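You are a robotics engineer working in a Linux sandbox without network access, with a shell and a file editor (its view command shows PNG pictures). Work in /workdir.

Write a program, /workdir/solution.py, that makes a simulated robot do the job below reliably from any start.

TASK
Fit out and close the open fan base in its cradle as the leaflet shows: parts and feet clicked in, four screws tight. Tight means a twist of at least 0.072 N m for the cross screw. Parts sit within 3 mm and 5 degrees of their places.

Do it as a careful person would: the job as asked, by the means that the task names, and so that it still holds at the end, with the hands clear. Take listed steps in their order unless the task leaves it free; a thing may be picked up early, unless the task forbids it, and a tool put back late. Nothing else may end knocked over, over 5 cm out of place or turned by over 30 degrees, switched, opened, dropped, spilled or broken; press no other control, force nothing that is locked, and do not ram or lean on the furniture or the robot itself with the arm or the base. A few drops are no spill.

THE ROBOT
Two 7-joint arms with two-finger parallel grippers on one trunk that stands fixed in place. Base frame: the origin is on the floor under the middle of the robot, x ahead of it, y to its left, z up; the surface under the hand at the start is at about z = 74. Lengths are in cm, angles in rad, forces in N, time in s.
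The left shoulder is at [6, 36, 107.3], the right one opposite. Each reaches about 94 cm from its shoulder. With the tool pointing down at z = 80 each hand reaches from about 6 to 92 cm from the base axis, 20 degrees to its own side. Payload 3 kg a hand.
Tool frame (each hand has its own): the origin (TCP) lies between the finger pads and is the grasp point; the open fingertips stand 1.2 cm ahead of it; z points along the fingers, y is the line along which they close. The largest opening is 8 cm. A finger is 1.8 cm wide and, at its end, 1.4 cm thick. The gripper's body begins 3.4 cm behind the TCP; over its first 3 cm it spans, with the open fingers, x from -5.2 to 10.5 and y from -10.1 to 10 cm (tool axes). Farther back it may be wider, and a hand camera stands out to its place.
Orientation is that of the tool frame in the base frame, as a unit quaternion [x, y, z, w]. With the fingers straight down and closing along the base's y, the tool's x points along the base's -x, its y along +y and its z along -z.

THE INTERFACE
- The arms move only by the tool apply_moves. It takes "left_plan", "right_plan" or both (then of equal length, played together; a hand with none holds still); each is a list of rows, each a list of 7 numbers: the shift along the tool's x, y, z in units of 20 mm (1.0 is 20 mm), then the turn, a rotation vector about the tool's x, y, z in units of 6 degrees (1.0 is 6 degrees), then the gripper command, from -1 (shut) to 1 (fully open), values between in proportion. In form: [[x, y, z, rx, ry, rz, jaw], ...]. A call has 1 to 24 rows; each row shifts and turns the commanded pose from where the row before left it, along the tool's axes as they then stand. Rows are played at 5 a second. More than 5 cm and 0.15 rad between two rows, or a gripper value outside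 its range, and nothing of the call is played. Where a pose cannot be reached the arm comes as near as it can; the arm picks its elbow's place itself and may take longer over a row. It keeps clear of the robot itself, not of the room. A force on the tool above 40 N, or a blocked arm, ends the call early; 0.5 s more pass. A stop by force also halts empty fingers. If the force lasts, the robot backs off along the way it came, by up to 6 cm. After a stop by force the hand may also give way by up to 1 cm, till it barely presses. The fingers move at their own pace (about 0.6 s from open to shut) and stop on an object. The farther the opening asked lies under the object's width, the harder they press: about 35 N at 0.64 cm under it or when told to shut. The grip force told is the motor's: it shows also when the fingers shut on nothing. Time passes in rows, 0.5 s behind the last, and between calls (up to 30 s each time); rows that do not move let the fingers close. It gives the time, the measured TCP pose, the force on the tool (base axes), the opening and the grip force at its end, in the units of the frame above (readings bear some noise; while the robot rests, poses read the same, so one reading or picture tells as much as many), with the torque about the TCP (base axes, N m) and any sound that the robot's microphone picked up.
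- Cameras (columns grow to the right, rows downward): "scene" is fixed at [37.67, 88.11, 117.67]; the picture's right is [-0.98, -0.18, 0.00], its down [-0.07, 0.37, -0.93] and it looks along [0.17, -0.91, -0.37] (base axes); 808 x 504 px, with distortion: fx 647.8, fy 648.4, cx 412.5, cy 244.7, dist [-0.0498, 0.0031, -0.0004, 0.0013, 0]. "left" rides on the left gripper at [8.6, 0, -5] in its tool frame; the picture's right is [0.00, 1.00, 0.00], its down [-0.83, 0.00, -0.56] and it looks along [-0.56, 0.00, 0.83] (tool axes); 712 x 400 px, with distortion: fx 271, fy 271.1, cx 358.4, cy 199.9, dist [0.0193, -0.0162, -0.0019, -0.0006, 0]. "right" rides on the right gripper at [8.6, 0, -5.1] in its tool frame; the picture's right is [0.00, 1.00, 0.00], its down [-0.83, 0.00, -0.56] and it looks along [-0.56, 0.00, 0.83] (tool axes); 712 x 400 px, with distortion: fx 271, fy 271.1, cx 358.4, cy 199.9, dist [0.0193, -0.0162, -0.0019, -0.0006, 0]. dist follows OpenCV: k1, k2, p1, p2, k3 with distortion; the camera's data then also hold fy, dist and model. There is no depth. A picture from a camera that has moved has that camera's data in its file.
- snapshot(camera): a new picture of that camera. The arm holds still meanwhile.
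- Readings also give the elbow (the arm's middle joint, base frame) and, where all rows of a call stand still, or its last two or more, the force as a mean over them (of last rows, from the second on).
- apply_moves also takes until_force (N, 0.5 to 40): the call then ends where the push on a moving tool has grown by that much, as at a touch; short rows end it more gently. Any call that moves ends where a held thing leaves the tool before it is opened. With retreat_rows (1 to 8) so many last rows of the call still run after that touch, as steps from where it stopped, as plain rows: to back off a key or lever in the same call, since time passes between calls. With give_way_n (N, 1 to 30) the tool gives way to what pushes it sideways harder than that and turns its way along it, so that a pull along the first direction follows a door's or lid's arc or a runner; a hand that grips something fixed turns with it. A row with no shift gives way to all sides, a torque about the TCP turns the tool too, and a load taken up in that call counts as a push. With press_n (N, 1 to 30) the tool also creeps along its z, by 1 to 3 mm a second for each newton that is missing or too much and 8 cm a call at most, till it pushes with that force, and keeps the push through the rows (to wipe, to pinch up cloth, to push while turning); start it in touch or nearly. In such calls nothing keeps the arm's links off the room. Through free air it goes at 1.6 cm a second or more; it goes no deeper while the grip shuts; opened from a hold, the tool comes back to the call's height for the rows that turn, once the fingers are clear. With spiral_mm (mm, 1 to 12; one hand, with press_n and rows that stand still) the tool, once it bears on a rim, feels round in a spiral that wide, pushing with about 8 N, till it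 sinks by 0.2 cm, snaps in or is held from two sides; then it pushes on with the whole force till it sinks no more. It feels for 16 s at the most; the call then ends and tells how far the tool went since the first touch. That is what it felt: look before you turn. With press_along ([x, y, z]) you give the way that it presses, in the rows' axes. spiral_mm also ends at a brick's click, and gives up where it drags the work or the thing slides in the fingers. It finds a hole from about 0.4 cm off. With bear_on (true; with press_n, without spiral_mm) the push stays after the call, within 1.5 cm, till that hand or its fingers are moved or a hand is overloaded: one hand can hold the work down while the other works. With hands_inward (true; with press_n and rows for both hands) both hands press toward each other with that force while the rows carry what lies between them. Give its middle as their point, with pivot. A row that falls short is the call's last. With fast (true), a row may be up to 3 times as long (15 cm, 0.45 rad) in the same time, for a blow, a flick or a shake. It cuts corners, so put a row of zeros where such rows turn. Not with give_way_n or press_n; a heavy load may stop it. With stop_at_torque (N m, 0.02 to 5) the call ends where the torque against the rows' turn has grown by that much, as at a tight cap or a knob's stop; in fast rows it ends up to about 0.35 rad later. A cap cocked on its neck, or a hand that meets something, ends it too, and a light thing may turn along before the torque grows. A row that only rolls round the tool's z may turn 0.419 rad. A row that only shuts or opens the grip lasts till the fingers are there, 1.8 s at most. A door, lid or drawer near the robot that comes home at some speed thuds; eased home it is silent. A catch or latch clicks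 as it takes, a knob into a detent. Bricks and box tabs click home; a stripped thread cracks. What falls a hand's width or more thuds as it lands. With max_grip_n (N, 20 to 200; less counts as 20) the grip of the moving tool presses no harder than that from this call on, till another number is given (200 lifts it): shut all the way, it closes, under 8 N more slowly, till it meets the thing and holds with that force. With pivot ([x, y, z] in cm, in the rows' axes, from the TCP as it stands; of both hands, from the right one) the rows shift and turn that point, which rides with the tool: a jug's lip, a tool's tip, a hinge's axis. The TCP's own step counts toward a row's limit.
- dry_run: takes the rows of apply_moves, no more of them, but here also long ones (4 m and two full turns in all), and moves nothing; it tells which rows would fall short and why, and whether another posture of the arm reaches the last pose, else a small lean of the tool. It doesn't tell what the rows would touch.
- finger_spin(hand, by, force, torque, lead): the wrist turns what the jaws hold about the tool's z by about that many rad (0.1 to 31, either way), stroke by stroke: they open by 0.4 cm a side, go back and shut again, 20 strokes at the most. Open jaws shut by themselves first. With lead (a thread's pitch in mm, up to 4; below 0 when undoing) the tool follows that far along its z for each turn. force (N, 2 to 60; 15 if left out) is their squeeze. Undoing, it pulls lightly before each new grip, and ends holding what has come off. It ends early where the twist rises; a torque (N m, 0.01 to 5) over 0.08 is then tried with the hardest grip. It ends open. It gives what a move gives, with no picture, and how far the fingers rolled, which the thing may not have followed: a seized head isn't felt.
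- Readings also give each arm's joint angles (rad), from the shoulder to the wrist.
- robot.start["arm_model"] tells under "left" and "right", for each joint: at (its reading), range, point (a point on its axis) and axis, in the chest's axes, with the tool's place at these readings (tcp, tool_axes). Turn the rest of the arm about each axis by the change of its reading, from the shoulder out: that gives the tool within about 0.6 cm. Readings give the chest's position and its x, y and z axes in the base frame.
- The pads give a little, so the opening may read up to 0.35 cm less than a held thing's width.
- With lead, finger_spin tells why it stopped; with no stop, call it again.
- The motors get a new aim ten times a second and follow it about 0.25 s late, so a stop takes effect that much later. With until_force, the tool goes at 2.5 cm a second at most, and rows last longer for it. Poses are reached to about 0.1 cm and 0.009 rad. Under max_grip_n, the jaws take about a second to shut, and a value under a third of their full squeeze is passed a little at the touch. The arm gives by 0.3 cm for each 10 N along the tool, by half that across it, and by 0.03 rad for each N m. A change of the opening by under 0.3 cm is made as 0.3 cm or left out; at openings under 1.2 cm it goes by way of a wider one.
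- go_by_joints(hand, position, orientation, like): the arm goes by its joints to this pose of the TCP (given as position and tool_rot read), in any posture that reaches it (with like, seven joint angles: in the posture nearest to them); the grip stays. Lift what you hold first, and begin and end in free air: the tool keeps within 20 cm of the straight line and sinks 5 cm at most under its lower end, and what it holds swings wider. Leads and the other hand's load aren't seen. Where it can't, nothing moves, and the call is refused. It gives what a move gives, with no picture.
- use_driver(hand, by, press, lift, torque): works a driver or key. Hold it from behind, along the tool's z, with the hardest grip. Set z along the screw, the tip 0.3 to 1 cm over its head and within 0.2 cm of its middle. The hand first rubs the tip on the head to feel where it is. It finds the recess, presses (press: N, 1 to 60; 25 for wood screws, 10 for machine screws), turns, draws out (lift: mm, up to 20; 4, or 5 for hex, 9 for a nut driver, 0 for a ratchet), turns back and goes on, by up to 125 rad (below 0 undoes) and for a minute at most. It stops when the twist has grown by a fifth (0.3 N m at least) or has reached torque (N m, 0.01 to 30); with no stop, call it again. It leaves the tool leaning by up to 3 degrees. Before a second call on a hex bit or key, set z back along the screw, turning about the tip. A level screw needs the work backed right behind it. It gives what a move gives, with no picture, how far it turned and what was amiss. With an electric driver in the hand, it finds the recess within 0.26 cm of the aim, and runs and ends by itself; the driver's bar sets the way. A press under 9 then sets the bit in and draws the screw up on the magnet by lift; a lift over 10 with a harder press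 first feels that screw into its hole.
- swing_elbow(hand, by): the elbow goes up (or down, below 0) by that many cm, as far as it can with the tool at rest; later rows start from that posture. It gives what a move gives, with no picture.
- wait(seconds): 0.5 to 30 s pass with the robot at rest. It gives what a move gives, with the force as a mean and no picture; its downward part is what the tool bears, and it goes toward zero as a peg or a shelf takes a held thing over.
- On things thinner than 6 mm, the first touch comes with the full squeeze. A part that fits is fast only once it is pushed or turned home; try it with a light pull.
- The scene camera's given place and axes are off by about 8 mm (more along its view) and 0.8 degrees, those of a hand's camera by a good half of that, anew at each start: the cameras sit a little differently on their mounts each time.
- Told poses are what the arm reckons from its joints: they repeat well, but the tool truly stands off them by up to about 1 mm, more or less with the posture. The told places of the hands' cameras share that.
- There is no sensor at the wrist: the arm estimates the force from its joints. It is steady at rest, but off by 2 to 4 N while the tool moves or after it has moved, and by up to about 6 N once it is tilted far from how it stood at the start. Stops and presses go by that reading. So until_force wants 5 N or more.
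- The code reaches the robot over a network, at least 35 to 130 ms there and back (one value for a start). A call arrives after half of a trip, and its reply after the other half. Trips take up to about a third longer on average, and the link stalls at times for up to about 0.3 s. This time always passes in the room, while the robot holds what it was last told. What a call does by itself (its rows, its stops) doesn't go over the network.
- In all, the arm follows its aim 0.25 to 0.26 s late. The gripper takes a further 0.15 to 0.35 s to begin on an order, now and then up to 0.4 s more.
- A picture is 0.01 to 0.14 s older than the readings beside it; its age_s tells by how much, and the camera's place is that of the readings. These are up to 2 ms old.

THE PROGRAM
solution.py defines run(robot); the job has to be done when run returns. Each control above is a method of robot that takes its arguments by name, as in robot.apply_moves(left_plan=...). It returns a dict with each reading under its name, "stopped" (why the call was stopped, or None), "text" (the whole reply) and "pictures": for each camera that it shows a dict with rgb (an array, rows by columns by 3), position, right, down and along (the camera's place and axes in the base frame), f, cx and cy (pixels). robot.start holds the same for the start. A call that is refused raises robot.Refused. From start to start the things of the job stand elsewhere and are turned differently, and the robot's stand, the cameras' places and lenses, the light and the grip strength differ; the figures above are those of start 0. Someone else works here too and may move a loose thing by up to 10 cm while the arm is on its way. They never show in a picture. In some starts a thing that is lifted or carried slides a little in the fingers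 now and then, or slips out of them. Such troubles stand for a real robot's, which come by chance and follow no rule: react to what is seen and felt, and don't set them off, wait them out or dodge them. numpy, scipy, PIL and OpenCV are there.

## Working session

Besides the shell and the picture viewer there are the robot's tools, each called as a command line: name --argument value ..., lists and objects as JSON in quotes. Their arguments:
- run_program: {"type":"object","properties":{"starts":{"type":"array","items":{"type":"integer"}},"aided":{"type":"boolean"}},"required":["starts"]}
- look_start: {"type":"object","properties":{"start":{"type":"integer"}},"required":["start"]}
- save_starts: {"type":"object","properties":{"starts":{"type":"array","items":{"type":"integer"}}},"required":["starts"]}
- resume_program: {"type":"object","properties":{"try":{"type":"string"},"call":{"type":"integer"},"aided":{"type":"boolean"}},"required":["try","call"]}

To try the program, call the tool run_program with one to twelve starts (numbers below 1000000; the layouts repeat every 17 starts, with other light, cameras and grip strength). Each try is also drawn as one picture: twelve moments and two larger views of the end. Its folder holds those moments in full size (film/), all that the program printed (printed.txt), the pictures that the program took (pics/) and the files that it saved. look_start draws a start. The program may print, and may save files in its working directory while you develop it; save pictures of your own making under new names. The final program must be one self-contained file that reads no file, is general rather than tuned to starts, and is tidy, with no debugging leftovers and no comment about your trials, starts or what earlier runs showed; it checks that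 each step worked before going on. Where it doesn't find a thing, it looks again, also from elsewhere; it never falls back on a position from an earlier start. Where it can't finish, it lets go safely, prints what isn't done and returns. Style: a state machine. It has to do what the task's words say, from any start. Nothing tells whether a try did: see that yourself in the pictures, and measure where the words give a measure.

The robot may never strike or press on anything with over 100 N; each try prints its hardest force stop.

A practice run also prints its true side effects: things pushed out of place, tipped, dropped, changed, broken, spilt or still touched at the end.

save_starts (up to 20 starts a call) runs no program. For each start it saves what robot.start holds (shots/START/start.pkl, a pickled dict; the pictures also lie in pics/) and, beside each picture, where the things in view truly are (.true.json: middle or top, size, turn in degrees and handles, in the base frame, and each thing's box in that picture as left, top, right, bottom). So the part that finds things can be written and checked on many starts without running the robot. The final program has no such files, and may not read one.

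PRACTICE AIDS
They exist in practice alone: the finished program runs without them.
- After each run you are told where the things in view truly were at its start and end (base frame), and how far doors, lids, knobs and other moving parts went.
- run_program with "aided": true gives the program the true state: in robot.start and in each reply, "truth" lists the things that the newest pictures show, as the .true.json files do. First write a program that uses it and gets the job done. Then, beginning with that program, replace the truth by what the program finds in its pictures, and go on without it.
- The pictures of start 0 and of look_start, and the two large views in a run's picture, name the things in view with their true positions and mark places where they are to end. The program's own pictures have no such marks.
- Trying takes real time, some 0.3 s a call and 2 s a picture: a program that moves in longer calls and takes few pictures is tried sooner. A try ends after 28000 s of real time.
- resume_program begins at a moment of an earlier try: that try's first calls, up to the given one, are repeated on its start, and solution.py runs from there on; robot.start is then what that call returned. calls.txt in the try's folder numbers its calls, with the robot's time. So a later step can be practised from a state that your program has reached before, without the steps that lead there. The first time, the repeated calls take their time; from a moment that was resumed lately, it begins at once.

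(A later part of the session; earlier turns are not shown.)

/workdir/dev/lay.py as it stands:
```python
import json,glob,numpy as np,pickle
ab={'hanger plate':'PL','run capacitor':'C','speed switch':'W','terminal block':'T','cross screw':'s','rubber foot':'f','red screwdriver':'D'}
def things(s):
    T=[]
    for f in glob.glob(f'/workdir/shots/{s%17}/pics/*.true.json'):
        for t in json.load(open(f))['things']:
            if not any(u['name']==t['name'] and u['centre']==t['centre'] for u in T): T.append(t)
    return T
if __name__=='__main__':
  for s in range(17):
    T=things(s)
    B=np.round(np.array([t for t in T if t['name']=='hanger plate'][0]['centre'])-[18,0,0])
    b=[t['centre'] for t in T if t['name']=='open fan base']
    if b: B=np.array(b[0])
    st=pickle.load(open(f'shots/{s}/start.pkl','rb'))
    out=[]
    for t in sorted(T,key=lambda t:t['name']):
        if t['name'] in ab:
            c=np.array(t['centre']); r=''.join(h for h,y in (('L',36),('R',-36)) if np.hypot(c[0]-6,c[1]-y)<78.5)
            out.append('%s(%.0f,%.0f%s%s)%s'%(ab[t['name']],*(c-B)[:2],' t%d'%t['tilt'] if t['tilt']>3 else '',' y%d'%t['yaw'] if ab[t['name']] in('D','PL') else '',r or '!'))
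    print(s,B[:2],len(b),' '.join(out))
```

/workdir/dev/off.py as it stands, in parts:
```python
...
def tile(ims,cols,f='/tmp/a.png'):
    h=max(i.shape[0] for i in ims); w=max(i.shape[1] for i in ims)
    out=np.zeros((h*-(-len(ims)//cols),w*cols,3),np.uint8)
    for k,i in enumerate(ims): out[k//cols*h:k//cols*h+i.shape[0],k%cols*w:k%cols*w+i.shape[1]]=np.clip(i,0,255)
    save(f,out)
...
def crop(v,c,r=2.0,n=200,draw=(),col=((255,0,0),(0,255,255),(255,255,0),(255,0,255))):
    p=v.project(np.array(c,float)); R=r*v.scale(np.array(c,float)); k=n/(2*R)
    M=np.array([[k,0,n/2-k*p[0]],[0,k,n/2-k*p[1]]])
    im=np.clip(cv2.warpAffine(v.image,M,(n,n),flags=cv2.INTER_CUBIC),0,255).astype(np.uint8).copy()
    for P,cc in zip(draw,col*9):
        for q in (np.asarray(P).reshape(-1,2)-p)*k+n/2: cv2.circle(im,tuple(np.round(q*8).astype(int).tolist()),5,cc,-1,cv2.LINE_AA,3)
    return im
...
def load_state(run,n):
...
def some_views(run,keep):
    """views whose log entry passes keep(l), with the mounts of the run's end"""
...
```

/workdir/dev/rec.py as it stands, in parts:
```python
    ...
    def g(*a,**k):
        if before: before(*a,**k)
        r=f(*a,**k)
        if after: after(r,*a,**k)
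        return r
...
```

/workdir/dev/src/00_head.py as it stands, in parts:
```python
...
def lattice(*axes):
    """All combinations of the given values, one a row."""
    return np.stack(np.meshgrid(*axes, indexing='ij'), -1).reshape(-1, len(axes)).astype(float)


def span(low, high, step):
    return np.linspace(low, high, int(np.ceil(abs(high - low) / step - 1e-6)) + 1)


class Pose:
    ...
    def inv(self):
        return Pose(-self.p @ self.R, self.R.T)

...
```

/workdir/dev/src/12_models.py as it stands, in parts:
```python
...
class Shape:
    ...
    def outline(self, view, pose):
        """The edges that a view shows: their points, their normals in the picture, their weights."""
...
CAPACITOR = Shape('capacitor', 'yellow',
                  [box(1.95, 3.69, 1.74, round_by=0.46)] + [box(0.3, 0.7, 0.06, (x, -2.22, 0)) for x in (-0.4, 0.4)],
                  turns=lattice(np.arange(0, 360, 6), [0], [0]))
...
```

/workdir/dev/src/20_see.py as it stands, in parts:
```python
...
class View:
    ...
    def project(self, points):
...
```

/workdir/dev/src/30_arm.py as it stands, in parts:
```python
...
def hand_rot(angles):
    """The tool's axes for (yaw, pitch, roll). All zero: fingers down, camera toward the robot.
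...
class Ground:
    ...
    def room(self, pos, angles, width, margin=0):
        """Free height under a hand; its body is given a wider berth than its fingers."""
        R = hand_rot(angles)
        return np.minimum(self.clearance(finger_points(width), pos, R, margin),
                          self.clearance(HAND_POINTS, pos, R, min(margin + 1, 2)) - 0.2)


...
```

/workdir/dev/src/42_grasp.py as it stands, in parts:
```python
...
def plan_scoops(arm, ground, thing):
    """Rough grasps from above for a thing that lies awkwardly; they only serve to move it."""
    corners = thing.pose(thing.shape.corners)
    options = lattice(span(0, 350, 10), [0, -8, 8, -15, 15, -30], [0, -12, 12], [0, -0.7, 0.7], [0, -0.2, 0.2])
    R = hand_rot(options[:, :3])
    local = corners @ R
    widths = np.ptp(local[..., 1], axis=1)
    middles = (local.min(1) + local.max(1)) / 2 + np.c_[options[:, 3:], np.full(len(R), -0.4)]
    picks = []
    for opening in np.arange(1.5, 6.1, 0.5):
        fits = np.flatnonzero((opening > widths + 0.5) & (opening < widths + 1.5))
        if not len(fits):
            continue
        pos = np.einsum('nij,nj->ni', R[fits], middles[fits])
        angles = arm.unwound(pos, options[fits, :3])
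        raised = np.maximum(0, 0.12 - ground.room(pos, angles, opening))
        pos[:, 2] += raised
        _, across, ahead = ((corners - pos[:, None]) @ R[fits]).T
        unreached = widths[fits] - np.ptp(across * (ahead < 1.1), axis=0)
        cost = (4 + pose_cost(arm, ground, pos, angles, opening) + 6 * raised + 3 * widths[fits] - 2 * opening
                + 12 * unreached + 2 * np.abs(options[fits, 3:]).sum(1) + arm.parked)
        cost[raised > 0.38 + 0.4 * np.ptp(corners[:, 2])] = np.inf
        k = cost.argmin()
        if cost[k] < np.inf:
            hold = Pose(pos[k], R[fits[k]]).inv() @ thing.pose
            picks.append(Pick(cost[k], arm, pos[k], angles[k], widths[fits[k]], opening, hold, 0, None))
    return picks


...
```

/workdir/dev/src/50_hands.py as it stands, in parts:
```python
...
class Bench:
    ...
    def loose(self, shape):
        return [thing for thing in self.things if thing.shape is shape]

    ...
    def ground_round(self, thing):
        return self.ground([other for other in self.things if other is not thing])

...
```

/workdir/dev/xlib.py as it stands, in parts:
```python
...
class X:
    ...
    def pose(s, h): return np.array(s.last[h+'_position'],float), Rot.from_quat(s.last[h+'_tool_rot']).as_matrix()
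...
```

```bash
cd /workdir; cat dev/src/30_arm.py
```

```text
# ---------------------------------------------------------------------------------- moving

def hand_rot(angles):
    """The tool's axes for (yaw, pitch, roll). All zero: fingers down, camera toward the robot.

    A positive pitch lowers the camera's side of the hand.
    """
    turn = Rotation.from_euler('ZXY', np.asarray(angles, float)[..., [0, 2, 1]] * [1, 1, -1], degrees=True)
    return turn.as_matrix() * [-1, 1, -1]


def hand_angles(R, near_yaw):
    a = Rotation.from_matrix(R * [-1, 1, -1]).as_euler('ZXY', degrees=True)[..., [0, 2, 1]] * [1, -1, 1]
    a[..., 0] = near_yaw + wrap(a[..., 0] - near_yaw)
    return a


def finger_points(width):
    """Points on the fingers' outside, in the tool frame."""
    across = span(-0.9, 0.9, 0.6)
    one = np.vstack([lattice(across, span(0, 1.45, 0.5), [1.2]), lattice([-0.9, 0.9], [0, 1.5], [0.4, -0.6]),
                     lattice([-1, 0, 1], [2.1], [-1.6]), lattice([-1, 0, 1], [2.7], [-2.8])]) + [0, width / 2, 0]
    return np.vstack([one, one * [1, -1, 1]])


PADS = np.array([0, 0, 0.3])                                       # the middle between the pads
STROKE = 264                                                       # how far the wrist turns a screw at one go
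HAND_POINTS = np.vstack([
    lattice([-1.8, 0, 1.8], span(-10.1, 10.1, 1.5), [-3.4]),       # palm
    lattice([-3.2, 3.2], span(-10.1, 10.1, 3), [-8]),
    lattice([-3.4, -5.3], [-2, 0, 2], [-4.4, -6.2, -8, -9.8]),     # box behind the palm
    lattice([4, 6.5], [-2.3, 0, 2.3], [-5]),                       # camera on its bracket
    lattice([8.5, 10.5], [-2.3, 0, 2.3], [-3.5]),
    lattice([11.8], [-2.3, 2.3], [-5.6]),
    ring(4.6, -12, 8), ring(6, -18, 8), ring(6, -26, 8)])          # wrist


class Ground:
    """Heights of all that stands on the bench, on a grid round the cradle."""
    CELL = 0.1
    CORNER = np.array([-45.0, -75.0])
    SIZE = (950, 1350)
    MARGINS = (0.1, 0.5, 1.2)

    def __init__(self, cradle, closed=False, solids=()):
        self.to_cradle = cradle.inv()
        heights = np.full(self.SIZE, TABLE, np.float32)
        x = self.CORNER[0] + self.CELL * np.arange(self.SIZE[0])[:, None]
        y = self.CORNER[1] + self.CELL * np.arange(self.SIZE[1])[None, :]
        for edge, low, high in LEAFLETS:
            heights += np.clip((x - edge) * 1.5, 0, 28) * ((low < y) & (y < high))
        self.paint(heights, FIXTURES + ([PLATE_EDGE + PLATE_TOP * UP] if closed else HOLLOW))
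        solids = sorted(map(self.to_cradle, solids), key=lambda points: points[:, 2].max())
        heights = np.maximum(heights, self.paint(np.zeros_like(heights), solids))
        sizes = [2 * round(m / self.CELL) + 1 for m in self.MARGINS]
        self.maps = [cv2.dilate(heights, cv2.getStructuringElement(cv2.MORPH_ELLIPSE, (n, n))) for n in sizes]

    def paint(self, heights, solids):
        for points in solids:
            hull = cv2.convexHull(np.round((points[:, 1::-1] - self.CORNER[::-1]) / self.CELL).astype(np.int32))
            cv2.fillConvexPoly(heights, hull, float(points[:, 2].max()))
        return heights

    def gap(self, points, margin=0):
        """How high the points are above what is under them, widened by one of the MARGINS."""
        cell = np.round((self.to_cradle(points)[..., :2] - self.CORNER) / self.CELL).astype(int)
        cell = np.clip(cell, 0, np.array(self.SIZE) - 1)
        return points[..., 2] - self.maps[margin][cell[..., 0], cell[..., 1]]

    def clearance(self, points, pos, R, margin):
        return self.gap(points @ np.swapaxes(R, -1, -2) + pos[..., None, :], margin).min(-1)

    def room(self, pos, angles, width, margin=0):
        """Free height under a hand; its body is given a wider berth than its fingers."""
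        R = hand_rot(angles)
        return np.minimum(self.clearance(finger_points(width), pos, R, margin),
                          self.clearance(HAND_POINTS, pos, R, min(margin + 1, 2)) - 0.2)


class Arm:
    """One arm. It keeps the commanded pose, since the robot takes steps from that."""
    UPPER, FORE, WRIST, FLANGE = 32.66, 39.28, 8.8, 20.7
    REACH = 71.0

    def __init__(self, robot, side):
        self.robot, self.side = robot, side
        self.sign = 1 if side == 'left' else -1
        model = robot.start['arm_model'][side]
        self.shoulder = np.add(robot.start['chest position'], model['point'][0])
        self.twist_range = np.sort(self.sign * np.degrees(model['range'][6]))
        self.rest, self.other_rest = lattice([38], [50 * self.sign, -50 * self.sign], [108])
        self.reply = robot.start
        self.first_joints = self.read('joint angles').tolist()
        self.angles = np.zeros(3)
        self.jaw = 8.0
        self.parked = False
        self.heard = ''                        # the sounds since it last went to touch something
        self.idle_twists = [0.0]               # what the upright hand has read while it turned nothing
        self.cradle = None                     # the cradle's place as this arm reckons it
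        self.pick = None                       # its last grasp
        self.load = None                       # the thing in the hand, with its pose in the tool frame
        self.mount = CAMERA                    # how the camera truly sits on the hand
        self.gain = np.ones(3, np.float32)     # the camera's colour balance
        self.skew = np.zeros(6)                # see reconcile
        self.sync()

    def read(self, name):
        return np.array(self.reply[f'{self.side}_{name}'], float)

    @property
    def tool(self):
        return Pose(self.read('position'), Rotation.from_quat(self.read('tool_rot')).as_matrix())

    @property
    def width(self):
        return float(self.read('width'))

    def sync(self):
        self.pos, self.angles = self.tool.p, hand_angles(self.tool.R, self.angles[0])

    def posture(self, pos, angles):
        """Spare reach (cm), spare turn of the last joint, wrist bend and wrist centre."""
        R = hand_rot(angles)
        z = R[..., 2]
        flange = pos - self.FLANGE * z
        forearm = unit((flange - self.shoulder) * [1, 1, 0])
        for _ in range(3):
            back = -unit(forearm - z * dot(forearm, z)[..., None])
            wrist = flange + self.WRIST * back
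            line = wrist - self.shoulder
            length = np.linalg.norm(line, axis=-1)
            cosine = (length ** 2 + self.FORE ** 2 - self.UPPER ** 2) / (2 * length * self.FORE)
            slope = np.arcsin(line[..., 2] / length) - np.arccos(np.clip(cosine, -1, 1)) - 0.212
            forearm = unit(line * [1, 1, 0]) * np.cos(slope)[..., None] + UP * np.sin(slope)[..., None]
        rough = np.asarray(angles)[..., 0] - heading(line)
        twist = rough + wrap(np.degrees(np.arctan2(dot(back, R[..., 1]), dot(back, R[..., 0]))) - rough)
        spare = np.minimum(twist - self.twist_range[0], self.twist_range[1] - twist)
        bend = np.degrees(np.arccos(np.clip(dot(forearm, z), -1, 1)))
        downward = dot(unit(np.cross(forearm, z)), unit(np.cross(UP, forearm))) > -0.45
        return np.minimum(self.REACH - length, length - 24), spare, np.where(downward, bend, -bend), wrist

    def reaches(self, pos, angles, spare_turn=8):
        reach, turn, bend, wrist = self.posture(pos, angles)
        clear = np.minimum(apart(pos, self.other_rest), apart(wrist, self.other_rest)) > 28
        return (reach > 0) & (turn > spare_turn) & (bend > 10) & (wrist[..., 2] > TABLE + 11) & clear

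    def unwound(self, pos, angles):
        """The same orientation, with the yaw counted so that the last joint can take it."""
        middle = heading(pos - self.shoulder) + self.twist_range.mean()
        angles = np.array(angles, float)
        angles[..., 0] = middle + wrap(angles[..., 0] - middle)
        return angles

    def placing(self, tip):
        """The pose of the hand that brings the lower tip of its load to a pose."""
        tool = tip @ (self.load.pose @ Pose(self.load.shape.tip)).inv()
        return tool.p, self.unwound(tool.p, hand_angles(tool.R, 0))

    @property
    def tip(self):
        return self.tool(self.load.pose(self.load.shape.tip))

    def tip_is_at(self, height):
        self.load.pose = self.load.pose.moved(self.tool.R[2] * (height - self.tip[2]))

    @property
    def lean(self):
        return lean_of(self.load.pose)

    def play(self, rows, **options):
        """Plays rows of (shift in cm, turn in degrees, opening in cm). True if none was cut short."""
        rows = np.array(rows, float) / [2, 2, 2, 6, 6, 6, 4] - [0, 0, 0, 0, 0, 0, 1]
        for first in range(0, len(rows), 24):
            plan = {self.side + '_plan': rows[first:first + 24].tolist()}
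            self.reply = self.robot.apply_moves(**plan, **options)
            self.heard += ''.join(line for line in self.reply['text'].splitlines() if 'heard' in line)
            if 'press_n' not in options and self.tool.tilt > 168:
                self.idle_twists.append(self.read('moment')[2])
            if self.load and ('left the tool' in (self.reply['stopped'] or '') or self.width < 0.25):
                self.sync()
                raise Slip(f'the {self.load.shape.name} slipped from the fingers')
            if self.reply['stopped'] or 'out of reach' in self.reply['text']:
                return False
        return True

    def rows(self, path, step=4.5):
        """Rows that lead through the poses (position, angles) of a path."""
        rows, last = [], np.r_[self.pos, self.angles]
        for pos, angles in path:
            goal = np.r_[pos, angles]
            count = max(np.linalg.norm(goal[:3] - last[:3]) / step, np.linalg.norm(goal[3:] - last[3:]) / 8, 1)
            poses = np.linspace(last, goal, int(np.ceil(count)) + 1)
            R = hand_rot(poses[:, 3:])
            shifts = np.einsum('nij,ni->nj', R[:-1], np.diff(poses[:, :3], axis=0))
            turns = Rotation.from_matrix(R[:-1].transpose(0, 2, 1) @ R[1:]).as_rotvec(degrees=True)
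            rows += [[*shift, *turn, self.jaw] for shift, turn in zip(shifts, turns)]
            last = goal
        return rows

    def follow(self, path, step=4.5, opening=0.0):
        """Goes along a path, or back again if stopped. The fingers take a new opening between its first and last leg."""
        rows = self.rows(path, step)
        if opening and opening != self.jaw:
            first, last = len(self.rows(path[:1], step)), len(self.rows(path[:-1], step))
            rows[last:last] = [[0] * 7] * (first + 6 - last)
            rows[first:] = [row[:6] + [opening] for row in rows[first:]]
            self.jaw = opening
        if not self.play(rows):
            why, way = self.reply['stopped'] or 'out of reach', [(self.pos, self.angles), *path]
            self.sync()
            done = np.argmin([np.linalg.norm(np.r_[pos - self.pos, (angles - self.angles) / 3]) for pos, angles in way])
            self.play(self.rows(way[:max(done, 1)][::-1], step))
            self.sync()
            raise Trouble(f'the {self.side} arm stopped: {why}')
        self.pos, self.angles = (np.array(v, float) for v in path[-1])

    def go(self, pos, angles=None, step=4.5):
        self.follow([(pos, self.angles if angles is None else angles)], step)

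    def rise(self, height, step=4.5):
        """Goes straight up, and takes up the commanded pose anew if pressing has shifted it."""
        self.go(self.pos + height * UP, step=step)
        off = Rotation.from_matrix(self.tool.R.T @ hand_rot(self.angles)).magnitude()
        if np.linalg.norm(self.tool.p - self.pos) > 0.2 or off > 0.012:
            self.sync()

    def settle(self, pos, angles):
        """Goes to a pose nearby, and mends what the arm misses it by."""
        for _ in range(4):
            self.go(pos, angles, step=1.0)
            off = Rotation.from_matrix(self.tool.R.T @ hand_rot(angles)).magnitude()
            if np.linalg.norm(self.tool.p - pos) < 0.05 and off < 0.004:
                return
            self.sync()

    def touch(self, depth, force=6):
        """Goes down till it meets something, by some depth at most. True if it did."""
        goal, self.heard = self.pos - depth * UP, ''
        self.play(self.rows([(goal, self.angles)], step=0.15), until_force=force)
        self.pos = goal
        if self.reply['stopped']:
            self.sync()
        return bool(self.reply['stopped'])

    def press(self, force, count, turn=(0, 0, 0), **options):
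        """Presses straight down through some rows that may turn the tool."""
        self.play([[0, 0, 0, *turn, self.jaw]] * count, press_n=force, press_along=(-self.tool.R[2]).tolist(), **options)
        self.sync()

    @property
    def clicked(self):
        return 'snap' in self.heard or 'click' in self.heard

    def push_home(self):
        """Presses the load into its seat and eases off again."""
        for force in (26, 30):
            self.press(force, 8)
            if self.clicked:
                break
        self.press(3, 4)

    def roll(self, turn):
        """Turns the upright hand about its own axis, clockwise as seen from above. True if it got there."""
        steps = np.diff(span(0, turn, 22.1))
        self.angles = self.angles - [turn / 2, 0, 0]
        if not len(steps) or self.play([[0, 0, 0, 0, 0, step, self.jaw] for step in steps]):
            self.angles = self.angles - [turn / 2, 0, 0]
            return True
        self.sync()
        return False

    def stroke(self, yaw):
        """From a yaw on, turns the screw between the fingertips by one stroke. True if they kept hold of it."""
        if not self.roll(self.angles[0] - yaw):
            return False
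        self.grip(0.0)
        held = 0.65 < self.width < 1.0 and self.roll(STROKE)
        self.grip(1.8)
        return held

    def grip(self, *openings):
        """Takes the fingers through some openings, one after the other."""
        self.jaw = openings[-1]
        self.play([[0, 0, 0, 0, 0, 0, opening] for opening in (*openings, self.jaw)])

    def release(self):
        """Opens the hand a little and lifts it clear. What pops out of its seat at that is pushed home again."""
        spare = 1.2 if self.load.shape is DRIVER else 0.6
        self.load, self.heard = None, ''
        self.grip(max(self.width + spare, 1.4))
        self.rise(3.2, step=1.0)
        if 'pop' in self.heard:
            self.grip(0.0)
            self.touch(3.2)
            self.push_home()
            self.rise(3.2, step=1.0)

    def raise_elbow(self):
        with contextlib.suppress(self.robot.Refused):
            self.reply = self.robot.swing_elbow(hand=self.side, by=30)
            self.sync()

    def untwist(self):
        """Takes up the first posture again if the upper arm has turned over, since the arm's errors go with its posture."""
        if abs(self.read('joint angles')[2]) > 1.5:
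            with contextlib.suppress(self.robot.Refused):
                self.reply = self.robot.go_by_joints(hand=self.side, position=self.rest.tolist(), orientation=[0, 1, 0, 0],
                                                     like=self.first_joints)
                self.sync()

    def route(self, ground, pos, angles, opening, via=()):
        """A path to a pose that arches over what is in the way and stays within reach.

        A load is kept low, but for the screwdriver, which may droop and catch.
        """
        corners = np.array([self.pos, *via, pos], float)
        droops = self.load and self.load.shape is DRIVER
        if self.load:
            corners[:, 2] = self.pos[2] if droops else corners[:, 2].min()
        lengths = np.r_[0, np.cumsum(np.linalg.norm(np.diff(corners, axis=0), axis=1) + 1e-6)]
        turn = np.subtract(angles, self.angles)
        t = np.linspace(0, 1, int(max(lengths[-1] / (2.5 if self.load else 4), np.linalg.norm(turn) / 7.5)) + 2)
        points = np.column_stack([np.interp(t * lengths[-1], lengths, c) for c in corners.T])
        points[[0, -1]] = self.pos, pos
        turns = self.angles + t[:, None] * turn
        inner = np.minimum(t, 1 - t)
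        if abs(turn[0]) > 40:
            turns[:, 1:] *= np.clip(1 - inner / 0.35, 0, 1)[:, None]
        berth = np.clip(0.25 * lengths[-1] + 0.04 * np.abs(turn).sum(), 0.3, 4 if droops else 1.6)
        for _ in range(3):
            needed = np.pad(points[:, 2] + berth - self.headroom(ground, points, turns, opening), 1, mode='edge')
            points[:, 2] = np.max([points[:, 2], needed[:-2], needed[1:-1], needed[2:]], axis=0)
            short = np.maximum(0, -self.posture(points, turns)[0]) * (inner > 0) * (apart(points, self.shoulder) > 50)
            points -= unit((points - self.shoulder) * [1, 1, 0]) * short[:, None]
        return list(zip(points, turns)) + [(pos, angles)]

    def headroom(self, ground, pos, angles, opening):
        free = np.min([ground.room(pos, angles, width, 2) for width in span(self.width, opening or self.width, 3)], axis=0)
        if self.load:
            free = np.minimum(free, ground.clearance(self.load.pose(self.load.shape.points), pos, hand_rot(angles), 2))
        return free

    def shoot(self):
        return View(self.robot.snapshot(camera=self.side)['pictures'][self.side], self)
```

```bash
cd /workdir; cat dev/src/12_models.py; grep -n "class Ground" -A60 dev/src/*.py | head -90; cat dev/l.sh; dev/l.sh 046_start86 100 180 | cut -c1-170 | head -100
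```

```text
def box(x, y, z, centre=(0, 0, 0), round_by=0.0):
    """The corners of a box of the given size, or points on its rounded corners."""
    corner = unit(lattice(*[[0, 1, 2.4]] * 3)[1:]) * round_by + np.array([x, y, z]) / 2 - round_by
    return np.unique((corner[:, None] * lattice(*[[-1, 1]] * 3)).reshape(-1, 3).round(6), axis=0) + centre


def lathe(*profile, at=(0, 0, 0), count=24):
    """A convex turned piece with a profile of (radius, z)."""
    return np.vstack([ring(radius, z, count) for radius, z in profile]) + at


def disc(radius, at, count=12):
    return lathe((radius, 0), (radius, 0.003), at=at, count=count)


class Shape:
    """A thing as convex pieces, cut up into short edges. Its z points up when it is in its place.

    Marks are flat pieces on its top that hide nothing. Turns are the ways in which it may lie, as
    angles about z, x and y. The cue is the look by which it is first noticed.
    """

    def __init__(self, name, cue, pieces, marks=(), turns=(), step=0.25):
        self.name, self.cue, self.pieces = name, cue, pieces
        self.colour = 'grey' if cue in ('black', 'glossy', 'glint') else cue
        self.turns = [rot('ZXY', *angles) for angles in turns]
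        hulls = [ConvexHull(points) for points in [*pieces, *marks]]
        self.planes = [np.unique(hull.equations.round(4), axis=0) for hull in hulls[:len(pieces)]]
        self.corners = np.vstack(pieces)
        self.radius = np.linalg.norm(self.corners, axis=1).max()
        self.small = self.radius < 5
        self.width = np.ptp(self.corners[:, 0])
        self.tip = self.corners[:, 2].min() * UP
        rows = []
        for number, hull in enumerate(hulls):
            normals = hull.equations[:, :3]
            for face, k in np.argwhere(hull.neighbors > np.arange(len(normals))[:, None]):
                other = hull.neighbors[face, k]
                a, b = hull.points[np.delete(hull.simplices[face], k)]
                count = int(np.linalg.norm(b - a) / step + 0.9)
                if normals[face] @ normals[other] < 0.9999:
                    rows += [(a + (b - a) * (i + 0.5) / count, (b - a) / count, normals[face], normals[other])
                             for i in range(count)]
            if number < len(pieces):
                self.first_mark = len(rows)
        self.points, self.edges, *self.faces = np.array(rows).transpose(1, 0, 2)

    def outline(self, view, pose):
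        """The edges that a view shows: their points, their normals in the picture, their weights."""
        rays = pose.inv()(view.camera.p) - self.points
        one, other = (dot(rays, normals) > 0 for normals in self.faces)
        weights = (one ^ other) + 0.5 * (one & other & (dot(*self.faces) < 0.75))
        weights[self.first_mark:] *= ramp(unit(rays[self.first_mark:])[:, 2], 0.2, 0.6)
        shown = np.flatnonzero(weights)
        for planes in self.planes:
            height = self.points[shown] @ planes[:, :3].T + planes[:, 3] + 0.004
            climb = rays[shown] @ planes[:, :3].T + 1e-12
            enter = np.where(climb < 0, -height / climb, 0).max(1, initial=0)
            shown = shown[enter > np.where(climb > 0, -height / climb, 1).min(1)]
        points = pose(self.points[shown])
        along = view.project(points + self.edges[shown] @ pose.R.T) - view.project(points)
        return points, unit(along[:, ::-1] * [1, -1]), weights[shown] * np.linalg.norm(along, axis=1)


YAWS = np.arange(0, 360, 12)
ON_A_SIDE = [rot('ZXY', yaw, *side) for yaw in YAWS for side in ((90, 0), (0, 90), (180, 0))]
ANY_TURN = [rot('ZXZ', yaw, tilt, spin) for tilt in range(9, 180, 18) for spin in range(0, 180, 18)
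            for yaw in span(0, 360, 18 / np.sin(np.radians(tilt)))[1:]]
CAPACITOR = Shape('capacitor', 'yellow',
                  [box(1.95, 3.69, 1.74, round_by=0.46)] + [box(0.3, 0.7, 0.06, (x, -2.22, 0)) for x in (-0.4, 0.4)],
                  turns=lattice(np.arange(0, 360, 6), [0], [0]))
SWITCH = Shape('switch', 'glossy', [box(2.92, 3.3, 2.0)],
               [disc(0.28, at) for at in lattice([-1, 1], [-1.2, 1.2], [1.11])]
               + [disc(0.7, (0, 0, 1.15), 6) @ rot('Z', 30), disc(0.3, (0, 0, 1.15))],
               turns=lattice(YAWS[:15], [0], [0]))
TERMINAL = Shape('terminal block', 'brown',
                 [box(3.57, 1.97, 1.76)] + [box(0.06, 1.97, 0.2, (x, 0, 0.98)) for x in (-0.6, 0.6)],
                 [disc(0.24, at) for at in lattice([-1.2, 0, 1.2], [-0.5, 0.5], [0.96])],
                 turns=lattice(YAWS[:15], [0], [0]))
PARTS = CAPACITOR, SWITCH, TERMINAL
FOOT = Shape('foot', 'black', [lathe((0.9, -0.7), (0.76, 0.7)), lathe((0.2, -0.7), (0.2, -1.0), (0.1, -1.15), count=12)],
             turns=[(0, 0, 0), (0, 180, 0), *lattice(YAWS[::2], [32, 95, 128, 143], [0])], step=0.2)
SCREW = Shape('screw', 'glint',
              [lathe((0.42, 0.3), (0.42, 0.68), (0.35, 0.78)), lathe((0.22, 0.3), (0.22, -0.8), count=12)],
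              [disc(0.29, (0, 0, 0.78), 16)], turns=[(0, 0, 0), (0, 180, 0), *lattice(YAWS, [80], [0])], step=0.12)
SCREW_HEAD = Shape('screw head', 'glint', SCREW.pieces[:1], [disc(0.29, (0, 0, 0.78), 16)], step=0.12)
PLATE = Shape('plate', 'pale', [np.vstack([PLATE_EDGE, PLATE_EDGE - 0.1 * UP]), box(2.8, 3.2, 1.2, (0, 0.45, 0.6))],
              [disc(0.28, at) for at in PLATE_HOLES], turns=lattice(np.arange(0, 360, 4), [0], [0]), step=0.5)
BRIDGE = Shape('bridge', 'pale', PLATE.pieces[1:], [disc(0.28, at) for at in FOOT_HOLES])
DRIVER = Shape('screwdriver', 'red',
               [lathe((0.7, 9.2), (1.15, 8.9), (1.5, 8.3), (1.62, 7.4)),
                lathe((1.62, 7.4), (1.58, 4.3), (1.45, 2.8), (1.22, 1.2)),
                lathe((1.22, 1.2), (1.3, -0.4), (1.15, -0.9), (0.85, -1.2)),
                lathe((0.27, -1.2), (0.27, -9.8), count=12), lathe((0.27, -9.8), (0.27, -10.6), (0.06, -11.2), count=12)],
               turns=lattice(np.arange(0, 360, 4), [90], [0]), step=0.4)
BIT = Shape('bit', 'black', DRIVER.pieces[-1:], step=0.12)
BIT_POINT = 0.55                                             # how far beyond its outline the bit bears
dev/src/30_arm.py:40:class Ground:
dev/src/30_arm.py-41-    """Heights of all that stands on the bench, on a grid round the cradle."""
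dev/src/30_arm.py-42-    CELL = 0.1
dev/src/30_arm.py-43-    CORNER = np.array([-45.0, -75.0])
dev/src/30_arm.py-44-    SIZE = (950, 1350)
dev/src/30_arm.py-45-    MARGINS = (0.1, 0.5, 1.2)
dev/src/30_arm.py-46-
dev/src/30_arm.py-47-    def __init__(self, cradle, closed=False, solids=()):
dev/src/30_arm.py-48-        self.to_cradle = cradle.inv()
dev/src/30_arm.py-49-        heights = np.full(self.SIZE, TABLE, np.float32)
dev/src/30_arm.py-50-        x = self.CORNER[0] + self.CELL * np.arange(self.SIZE[0])[:, None]
dev/src/30_arm.py-51-        y = self.CORNER[1] + self.CELL * np.arange(self.SIZE[1])[None, :]
dev/src/30_arm.py-52-        for edge, low, high in LEAFLETS:
dev/src/30_arm.py-53-            heights += np.clip((x - edge) * 1.5, 0, 28) * ((low < y) & (y < high))
dev/src/30_arm.py-54-        self.paint(heights, FIXTURES + ([PLATE_EDGE + PLATE_TOP * UP] if closed else HOLLOW))
dev/src/30_arm.py-55-        solids = sorted(map(self.to_cradle, solids), key=lambda points: points[:, 2].max())
dev/src/30_arm.py-56-        heights = np.maximum(heights, self.paint(np.zeros_like(heights), solids))
dev/src/30_arm.py-57-        sizes = [2 * round(m / self.CELL) + 1 for m in self.MARGINS]
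dev/src/30_arm.py-58-        self.maps = [cv2.dilate(heights, cv2.getStructuringElement(cv2.MORPH_ELLIPSE, (n, n))) for n in sizes]
dev/src/30_arm.py-59-
dev/src/30_arm.py-60-    def paint(self, heights, solids):
dev/src/30_arm.py-61-        for points in solids:
dev/src/30_arm.py-62-            hull = cv2.convexHull(np.round((points[:, 1::-1] - self.CORNER[::-1]) / self.CELL).astype(np.int32))
dev/src/30_arm.py-63-            cv2.fillConvexPoly(heights, hull, float(points[:, 2].max()))
dev/src/30_arm.py-64-        return heights
dev/src/30_arm.py-65-
dev/src/30_arm.py-66-    def gap(self, points, margin=0):
dev/src/30_arm.py-67-        """How high the points are above what is under them, widened by one of the MARGINS."""
dev/src/30_arm.py-68-        cell = np.round((self.to_cradle(points)[..., :2] - self.CORNER) / self.CELL).astype(int)
dev/src/30_arm.py-69-        cell = np.clip(cell, 0, np.array(self.SIZE) - 1)
dev/src/30_arm.py-70-        return points[..., 2] - self.maps[margin][cell[..., 0], cell[..., 1]]
dev/src/30_arm.py-71-
dev/src/30_arm.py-72-    def clearance(self, points, pos, R, margin):
dev/src/30_arm.py-73-        return self.gap(points @ np.swapaxes(R, -1, -2) + pos[..., None, :], margin).min(-1)
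dev/src/30_arm.py-74-
dev/src/30_arm.py-75-    def room(self, pos, angles, width, margin=0):
dev/src/30_arm.py-76-        """Free height under a hand; its body is given a wider berth than its fingers."""
dev/src/30_arm.py-77-        R = hand_rot(angles)
dev/src/30_arm.py-78-        return np.minimum(self.clearance(finger_points(width), pos, R, margin),
dev/src/30_arm.py-79-                          self.clearance(HAND_POINTS, pos, R, min(margin + 1, 2)) - 0.2)
dev/src/30_arm.py-80-
dev/src/30_arm.py-81-
dev/src/30_arm.py-82-class Arm:
dev/src/30_arm.py-83-    """One arm. It keeps the commanded pose, since the robot takes steps from that."""
dev/src/30_arm.py-84-    UPPER, FORE, WRIST, FLANGE = 32.66, 39.28, 8.8, 20.7
dev/src/30_arm.py-85-    REACH = 71.0
dev/src/30_arm.py-86-
dev/src/30_arm.py-87-    def __init__(self, robot, side):
dev/src/30_arm.py-88-        self.robot, self.side = robot, side
dev/src/30_arm.py-89-        self.sign = 1 if side == 'left' else -1
dev/src/30_arm.py-90-        model = robot.start['arm_model'][side]
dev/src/30_arm.py-91-        self.shoulder = np.add(robot.start['chest position'], model['point'][0])
dev/src/30_arm.py-92-        self.twist_range = np.sort(self.sign * np.degrees(model['range'][6]))
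dev/src/30_arm.py-93-        self.rest, self.other_rest = lattice([38], [50 * self.sign, -50 * self.sign], [108])
dev/src/30_arm.py-94-        self.reply = robot.start
dev/src/30_arm.py-95-        self.first_joints = self.read('joint angles').tolist()
dev/src/30_arm.py-96-        self.angles = np.zeros(3)
dev/src/30_arm.py-97-        self.jaw = 8.0
dev/src/30_arm.py-98-        self.parked = False
dev/src/30_arm.py-99-        self.heard = ''                        # the sounds since it last went to touch something
dev/src/30_arm.py-100-        self.idle_twists = [0.0]               # what the upright hand has read while it turned nothing
#!/bin/bash
# l.sh RUN from to [extra grep -v pattern]
awk -v a=$2 -v b=$3 '$1+0>=a && $1+0<=b' /workdir/runs/$1/log.txt | grep -v -E "locate|recheck follow| roll |recheck take|settle|touch False . tcp.*tip None${4:+|$4}" | sed -E "$([ -z "$M" ] && echo 's/ M\[[^]]*\]//;') s/  */ /g; s/\[ /[/g; s/ \]/]/g; s/^([0-9]+) t[0-9]+/\1/" | cut -c1-170
100 ! [] stopped in row 10 (left hand): the held thing left the tool; the commanded pose is now the measured one
100 TROUBLE the capacitor slipped from the fingers ['l tcp [58.92 -4.06 81.77] tip [58.92 -4.04 79.69] F[0.3 -0.3 0.6] w0.00']
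102 STATE search cpu 40
114 found capacitor 1 [(0.54, [59.7, -0.3, 76.5]), (0.33, [58.7, -46.4, 74.9])]
120 inspect capacitor True [59.77 -0.34 76.52] r[74. -86.1 10.1] tilt 86
120 STATE fit_part cpu 43
126 inspect capacitor True [59.75 -0.32 76.54] r[68.1 -86. 15.3] tilt 86
126 plan fit_part None
126 plan shift None
126 TROUBLE no hand can take the capacitor ['l tcp [65.73 4.53 82.16] tip None F[-0.2 -2. 1.5] w7.99']
127 STATE make_room cpu 46
133 inspect screw True [49.25 -1.29 74.82] r[-0.4 0. 0.] tilt 0
133 plan plan_racking r cost 5.3 lean 0 spin 0 pick [48.95 -1.29 76.15] [-0. -0. 0.] open 2.0 hold [-0.3 0. 1.33] -> [61.5 -28.4 75.7] [-0. 0. 0.] tilt 0
134 elbow [26.99, 26.9, 130.6]
136 elbow [-6.21, 33.69, 137.51]
145 took screw 0.79 [-0.34 0. 1.27] z[0. 0.]
147 touch True r tcp [60.24 -30.59 78.03] tip [60.58 -30.59 75.96] F[0.3 -1.6 -0.5] w0.79
149 recheck <genexpr> [149] screw 0.63 d [0.01 0.02 0.] [0.35 0.02 -1.31] r[-0. -0. 1.3]
149 recheck <genexpr> [149] screw 0.63 d [0.04 0.02 0.] [0.35 0.01 -1.31] r[0. -0. -0.5]
149 load 0.63 [-0.34 -0. 1.31] z[0. 0.] -> [-0.35 0.02 1.31] z[0. -1.4] 
151 spot 151 hole [0.05 0.02 0.]
156 touch True r tcp [61.3 -28.33 78.02] tip [61.64 -28.36 75.91] F[1.1 -3.2 0.5] w0.79
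156 offer [61.57 -28.27 75.92] sunk 0.01
159 touch True r tcp [60.18 -30.54 78.04] tip [60.54 -30.55 75.93] F[-0.4 -1.4 0.4] w0.79
161 recheck <genexpr> [161] screw 0.61 d [0.01 -0. 0.] [0.36 -0.01 -1.32] r[-0. -0. 1.9]
161 recheck <genexpr> [161] screw 0.63 d [0.05 0.03 0.] [0.36 -0.01 -1.32] r[-0. -0. 0.9]
161 load 0.63 [-0.35 0.02 1.32] z[0. -1.4] -> [-0.35 0.03 1.32] z[-0. -2.3] 
163 spot 163 hole [0.04 0.04 0.]
168 touch True r tcp [61.27 -28.23 77.32] tip [61.62 -28.25 75.2] F[-0.3 -2.5 0.3] w0.79
168 offer [61.56 -28.24 75.92] sunk 0.72
170 STATE fit_part cpu 53
176 inspect capacitor True [59.84 -0.19 76.56] r[102.9 85.1 19.7] tilt 85
176 plan fit_part None
176 plan shift None
176 TROUBLE no hand can take the capacitor ['r tcp [65.62 4.49 81.87] tip None F[-1.2 -1.6 1.2] w7.97']
177 STATE fit_part cpu 56
```

```bash
cd /workdir/dev; cat > t90.py <<'E'
from off import *
V=some_views('046_start86',lambda l:120<l['n']<=126 or 170<l['n']<=176)
print(list(V))
J=load_state('046_start86',127)
t=J.loose(CAPACITOR)[0]
print(J.cradle.inv()(t.pose.p),J.cradle.R.T@t.pose.R, J.base.p, J.cradle.p,J.base.yaw,J.cradle.yaw)
tile([crop(v,t.pose.p,5,400,draw=[v.project(t.shape.outline(v,t.pose)[0])]) for v in V.values()],3)
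E
ulimit -v 3000000; timeout 550 python t90.py
```

```text
[122, 124, 126, 172, 174, 176]
[ 0.8   8.74 76.54] [[ 0.03 -0.99 -0.11]
 [ 0.06  0.12 -0.99]
 [ 1.    0.02  0.07]] [58.98 -9.01  0.  ] [58.95 -9.06  0.  ] 0.004142119541277509 0.04410273375741058
```

View /tmp/a.png

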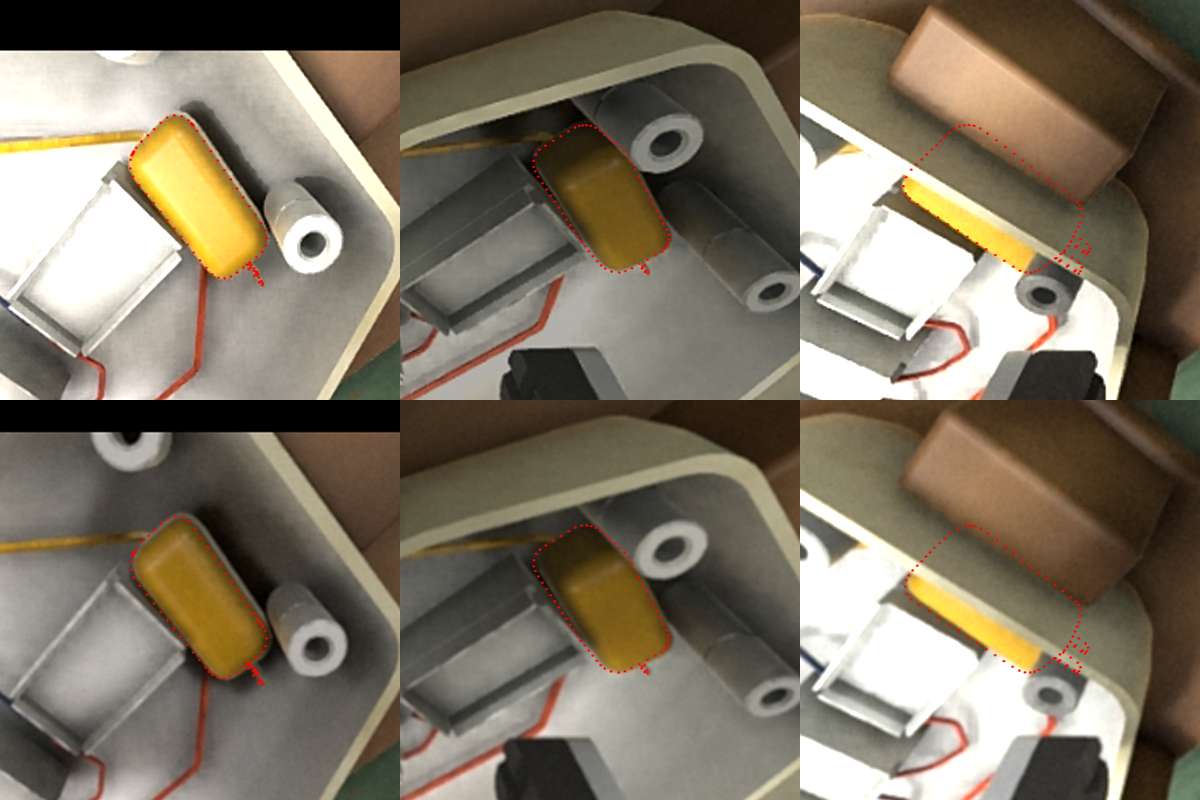

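```bash
cd /workdir/dev; cat > t91.py <<'E'
from off import *
J=load_state('046_start86',127)
t=J.loose(CAPACITOR)[0]; g=J.ground_round(t); arm=J.arms[0]
for nm,corners in (('all',t.pose(t.shape.corners)),('body',t.pose(t.shape.pieces[0]))):
  top=corners[:,2].max(); print(nm,'top',top)
  options = lattice(span(0, 355, 5), [0, -8, 8, -15, 15, -22,-30], [0,-6,6, -12, 12], [0,-.35,.35, -0.7, 0.7], [0, -0.2, 0.2])
  R = hand_rot(options[:, :3]); local = corners @ R
  widths = np.ptp(local[..., 1], axis=1)
  middles = (local.min(1) + local.max(1)) / 2 + np.c_[options[:, 3:], np.full(len(R), -0.4)]
  for opening in np.arange(2,5.6,.25):
    fits = np.flatnonzero((opening > widths + 0.2) & (opening < widths + 1.5))
    if not len(fits): continue
    pos = np.einsum('nij,nj->ni', R[fits], middles[fits]); angles=options[fits,:3]
    raised = np.maximum(0, 0.12 - g.room(pos, angles, opening)); k=np.argsort(raised)[:3]
    print(opening,[(options[fits[i]].tolist(),round(raised[i],2),round(widths[fits[i]],2)) for i in k])
print(0.38+.4*np.ptp(corners[:,2]))
E
ulimit -v 3000000; timeout 550 python t91.py
```

```text
all top 77.56847281780504
2.25 [([170.0, -30.0, 0.0, 0.7, 0.2], np.float64(3.58), np.float64(1.97)), ([170.0, -22.0, 0.0, 0.7, 0.2], np.float64(3.63), np.float64(1.97)), ([170.0, -15.0, 0.0, 0.7, 0.2], np.float64(3.73), np.float64(1.97))]
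2.5 [([180.0, -30.0, -12.0, 0.7, 0.0], np.float64(3.57), np.float64(2.29)), ([165.0, -30.0, 0.0, 0.7, 0.2], np.float64(3.59), np.float64(2.19)), ([175.0, -30.0, -12.0, 0.7, 0.0], np.float64(3.6), np.float64(2.07))]
2.75 [([185.0, -30.0, -12.0, 0.7, 0.2], np.float64(3.57), np.float64(2.51)), ([185.0, -30.0, -12.0, 0.7, -0.2], np.float64(3.59), np.float64(2.51)), ([180.0, -30.0, -12.0, 0.7, 0.2], np.float64(3.59), np.float64(2.29))]
3.0 [([185.0, -30.0, -12.0, 0.7, -0.2], np.float64(3.56), np.float64(2.51)), ([180.0, -30.0, -12.0, 0.7, -0.2], np.float64(3.58), np.float64(2.29)), ([160.0, -22.0, -12.0, 0.7, 0.0], np.float64(3.59), np.float64(2.57))]
3.25 [([185.0, -30.0, -12.0, 0.7, 0.0], np.float64(3.58), np.float64(2.51)), ([155.0, -22.0, -12.0, 0.7, 0.0], np.float64(3.58), np.float64(2.79)), ([165.0, -22.0, -12.0, 0.7, 0.2], np.float64(3.58), np.float64(2.35))]
3.5 [([150.0, -22.0, -12.0, 0.7, 0.0], np.float64(3.57), np.float64(2.99)), ([145.0, -15.0, -12.0, 0.7, 0.0], np.float64(3.58), np.float64(3.16)), ([325.0, 15.0, 12.0, -0.7, 0.0], np.float64(3.58), np.float64(3.16))]
3.75 [([315.0, 15.0, 12.0, -0.7, 0.2], np.float64(3.53), np.float64(3.48)), ([135.0, -15.0, -12.0, 0.7, -0.2], np.float64(3.53), np.float64(3.48)), ([135.0, -8.0, -12.0, 0.7, -0.2], np.float64(3.53), np.float64(3.48))]
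4.0 [([310.0, 8.0, 12.0, -0.7, 0.2], np.float64(3.51), np.float64(3.69)), ([130.0, -8.0, -12.0, 0.7, -0.2], np.float64(3.51), np.float64(3.69)), ([310.0, 15.0, 12.0, -0.7, 0.2], np.float64(3.51), np.float64(3.69))]
4.25 [([45.0, -30.0, 12.0, 0.7, -0.2], np.float64(2.95), np.float64(4.01)), ([45.0, -22.0, 12.0, 0.7, -0.2], np.float64(3.05), np.float64(4.01)), ([45.0, -30.0, 6.0, 0.7, -0.2], np.float64(3.3), np.float64(3.95))]
4.5 [([50.0, -30.0, 12.0, 0.7, 0.0], np.float64(2.99), np.float64(4.17)), ([45.0, -30.0, 12.0, 0.7, -0.2], np.float64(3.02), np.float64(4.01)), ([50.0, -30.0, 12.0, 0.7, -0.2], np.float64(3.04), np.float64(4.17))]
4.75 [([260.0, 15.0, -6.0, -0.7, -0.2], np.float64(2.99), np.float64(4.51)), ([80.0, -15.0, 6.0, 0.7, 0.2], np.float64(2.99), np.float64(4.51)), ([50.0, -30.0, 12.0, 0.7, -0.2], np.float64(3.01), np.float64(4.17))]
5.0 [([260.0, 15.0, 0.0, -0.7, -0.2], np.float64(2.56), np.float64(4.45)), ([80.0, -15.0, 0.0, 0.7, 0.2], np.float64(2.56), np.float64(4.45)), ([80.0, -22.0, 0.0, 0.7, 0.2], np.float64(2.62), np.float64(4.45))]
5.25 [([50.0, -30.0, 12.0, 0.7, -0.2], np.float64(3.06), np.float64(4.17)), ([80.0, -15.0, -12.0, 0.7, 0.2], np.float64(3.08), np.float64(4.57)), ([260.0, 15.0, 12.0, -0.7, -0.2], np.float64(3.08), np.float64(4.57))]
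5.5 [([80.0, -22.0, -6.0, 0.7, 0.2], np.float64(3.09), np.float64(4.53)), ([80.0, -30.0, -6.0, 0.7, 0.2], np.float64(3.12), np.float64(4.53)), ([80.0, -22.0, -12.0, 0.7, 0.2], np.float64(3.17), np.float64(4.57))]
body top 77.56847281780504
2.25 [([170.0, -30.0, 0.0, 0.7, 0.2], np.float64(3.64), np.float64(1.97)), ([355.0, -30.0, -12.0, -0.35, -0.2], np.float64(3.71), np.float64(1.94)), ([355.0, -15.0, -12.0, 0.0, -0.2], np.float64(3.75), np.float64(1.94))]
2.5 [([175.0, -30.0, -12.0, 0.7, 0.0], np.float64(3.69), np.float64(2.07)), ([170.0, -30.0, -12.0, 0.7, 0.0], np.float64(3.69), np.float64(2.13)), ([170.0, -22.0, -12.0, 0.7, 0.0], np.float64(3.71), np.float64(2.13))]
2.75 [([165.0, -30.0, -12.0, 0.7, 0.0], np.float64(3.67), np.float64(2.35)), ([5.0, -30.0, 12.0, 0.7, -0.2], np.float64(3.71), np.float64(2.51)), ([355.0, -30.0, 12.0, 0.7, -0.2], np.float64(3.71), np.float64(2.07))]
3.0 [([155.0, -30.0, -12.0, 0.7, 0.0], np.float64(3.64), np.float64(2.79)), ([155.0, -22.0, -12.0, 0.7, 0.0], np.float64(3.66), np.float64(2.79)), ([165.0, -30.0, -12.0, 0.7, 0.2], np.float64(3.68), np.float64(2.35))]
3.25 [([150.0, -30.0, -12.0, 0.7, 0.0], np.float64(3.61), np.float64(2.99)), ([150.0, -22.0, -12.0, 0.7, 0.0], np.float64(3.64), np.float64(2.99)), ([150.0, -30.0, -12.0, 0.7, 0.2], np.float64(3.65), np.float64(2.99))]
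3.5 [([145.0, -30.0, -12.0, 0.7, 0.0], np.float64(3.59), np.float64(3.16)), ([145.0, -22.0, -12.0, 0.7, 0.0], np.float64(3.61), np.float64(3.16)), ([145.0, -15.0, -12.0, 0.7, 0.0], np.float64(3.62), np.float64(3.16))]
3.75 [([135.0, -30.0, -12.0, 0.7, -0.2], np.float64(3.52), np.float64(3.48)), ([140.0, -30.0, -12.0, 0.7, -0.2], np.float64(3.52), np.float64(3.32)), ([315.0, -22.0, 12.0, 0.7, 0.2], np.float64(3.54), np.float64(3.48))]
4.0 [([270.0, 0.0, 0.0, -0.7, 0.2], np.float64(1.98), np.float64(3.78)), ([270.0, 0.0, 0.0, -0.35, -0.2], np.float64(1.98), np.float64(3.78)), ([270.0, 0.0, 0.0, -0.7, 0.0], np.float64(1.98), np.float64(3.78))]
4.25 [([85.0, -22.0, -6.0, 0.7, 0.2], np.float64(1.79), np.float64(3.81)), ([265.0, 15.0, 6.0, -0.7, -0.2], np.float64(1.93), np.float64(3.81)), ([85.0, -15.0, -6.0, 0.7, 0.2], np.float64(1.93), np.float64(3.81))]
4.5 [([85.0, -22.0, -6.0, 0.7, 0.0], np.float64(1.78), np.float64(3.81)), ([85.0, -22.0, -6.0, 0.7, 0.2], np.float64(1.8), np.float64(3.81)), ([90.0, -30.0, -6.0, 0.7, 0.2], np.float64(1.92), np.float64(3.86))]
4.75 [([265.0, 0.0, 6.0, -0.7, -0.2], np.float64(1.64), np.float64(3.81)), ([85.0, 0.0, -6.0, 0.7, 0.2], np.float64(1.64), np.float64(3.81)), ([85.0, -22.0, -6.0, 0.7, 0.2], np.float64(1.66), np.float64(3.81))]
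5.0 [([90.0, 0.0, -6.0, 0.7, 0.2], np.float64(1.68), np.float64(3.86)), ([270.0, 0.0, 6.0, -0.7, -0.2], np.float64(1.68), np.float64(3.86)), ([265.0, 0.0, 6.0, -0.7, -0.2], np.float64(1.68), np.float64(3.81))]
5.25 [([80.0, -15.0, -6.0, 0.7, 0.0], np.float64(2.13), np.float64(3.83)), ([260.0, 15.0, 6.0, -0.7, 0.0], np.float64(2.13), np.float64(3.83)), ([265.0, 15.0, 6.0, -0.7, -0.2], np.float64(2.15), np.float64(3.81))]
1.200351630268658
```

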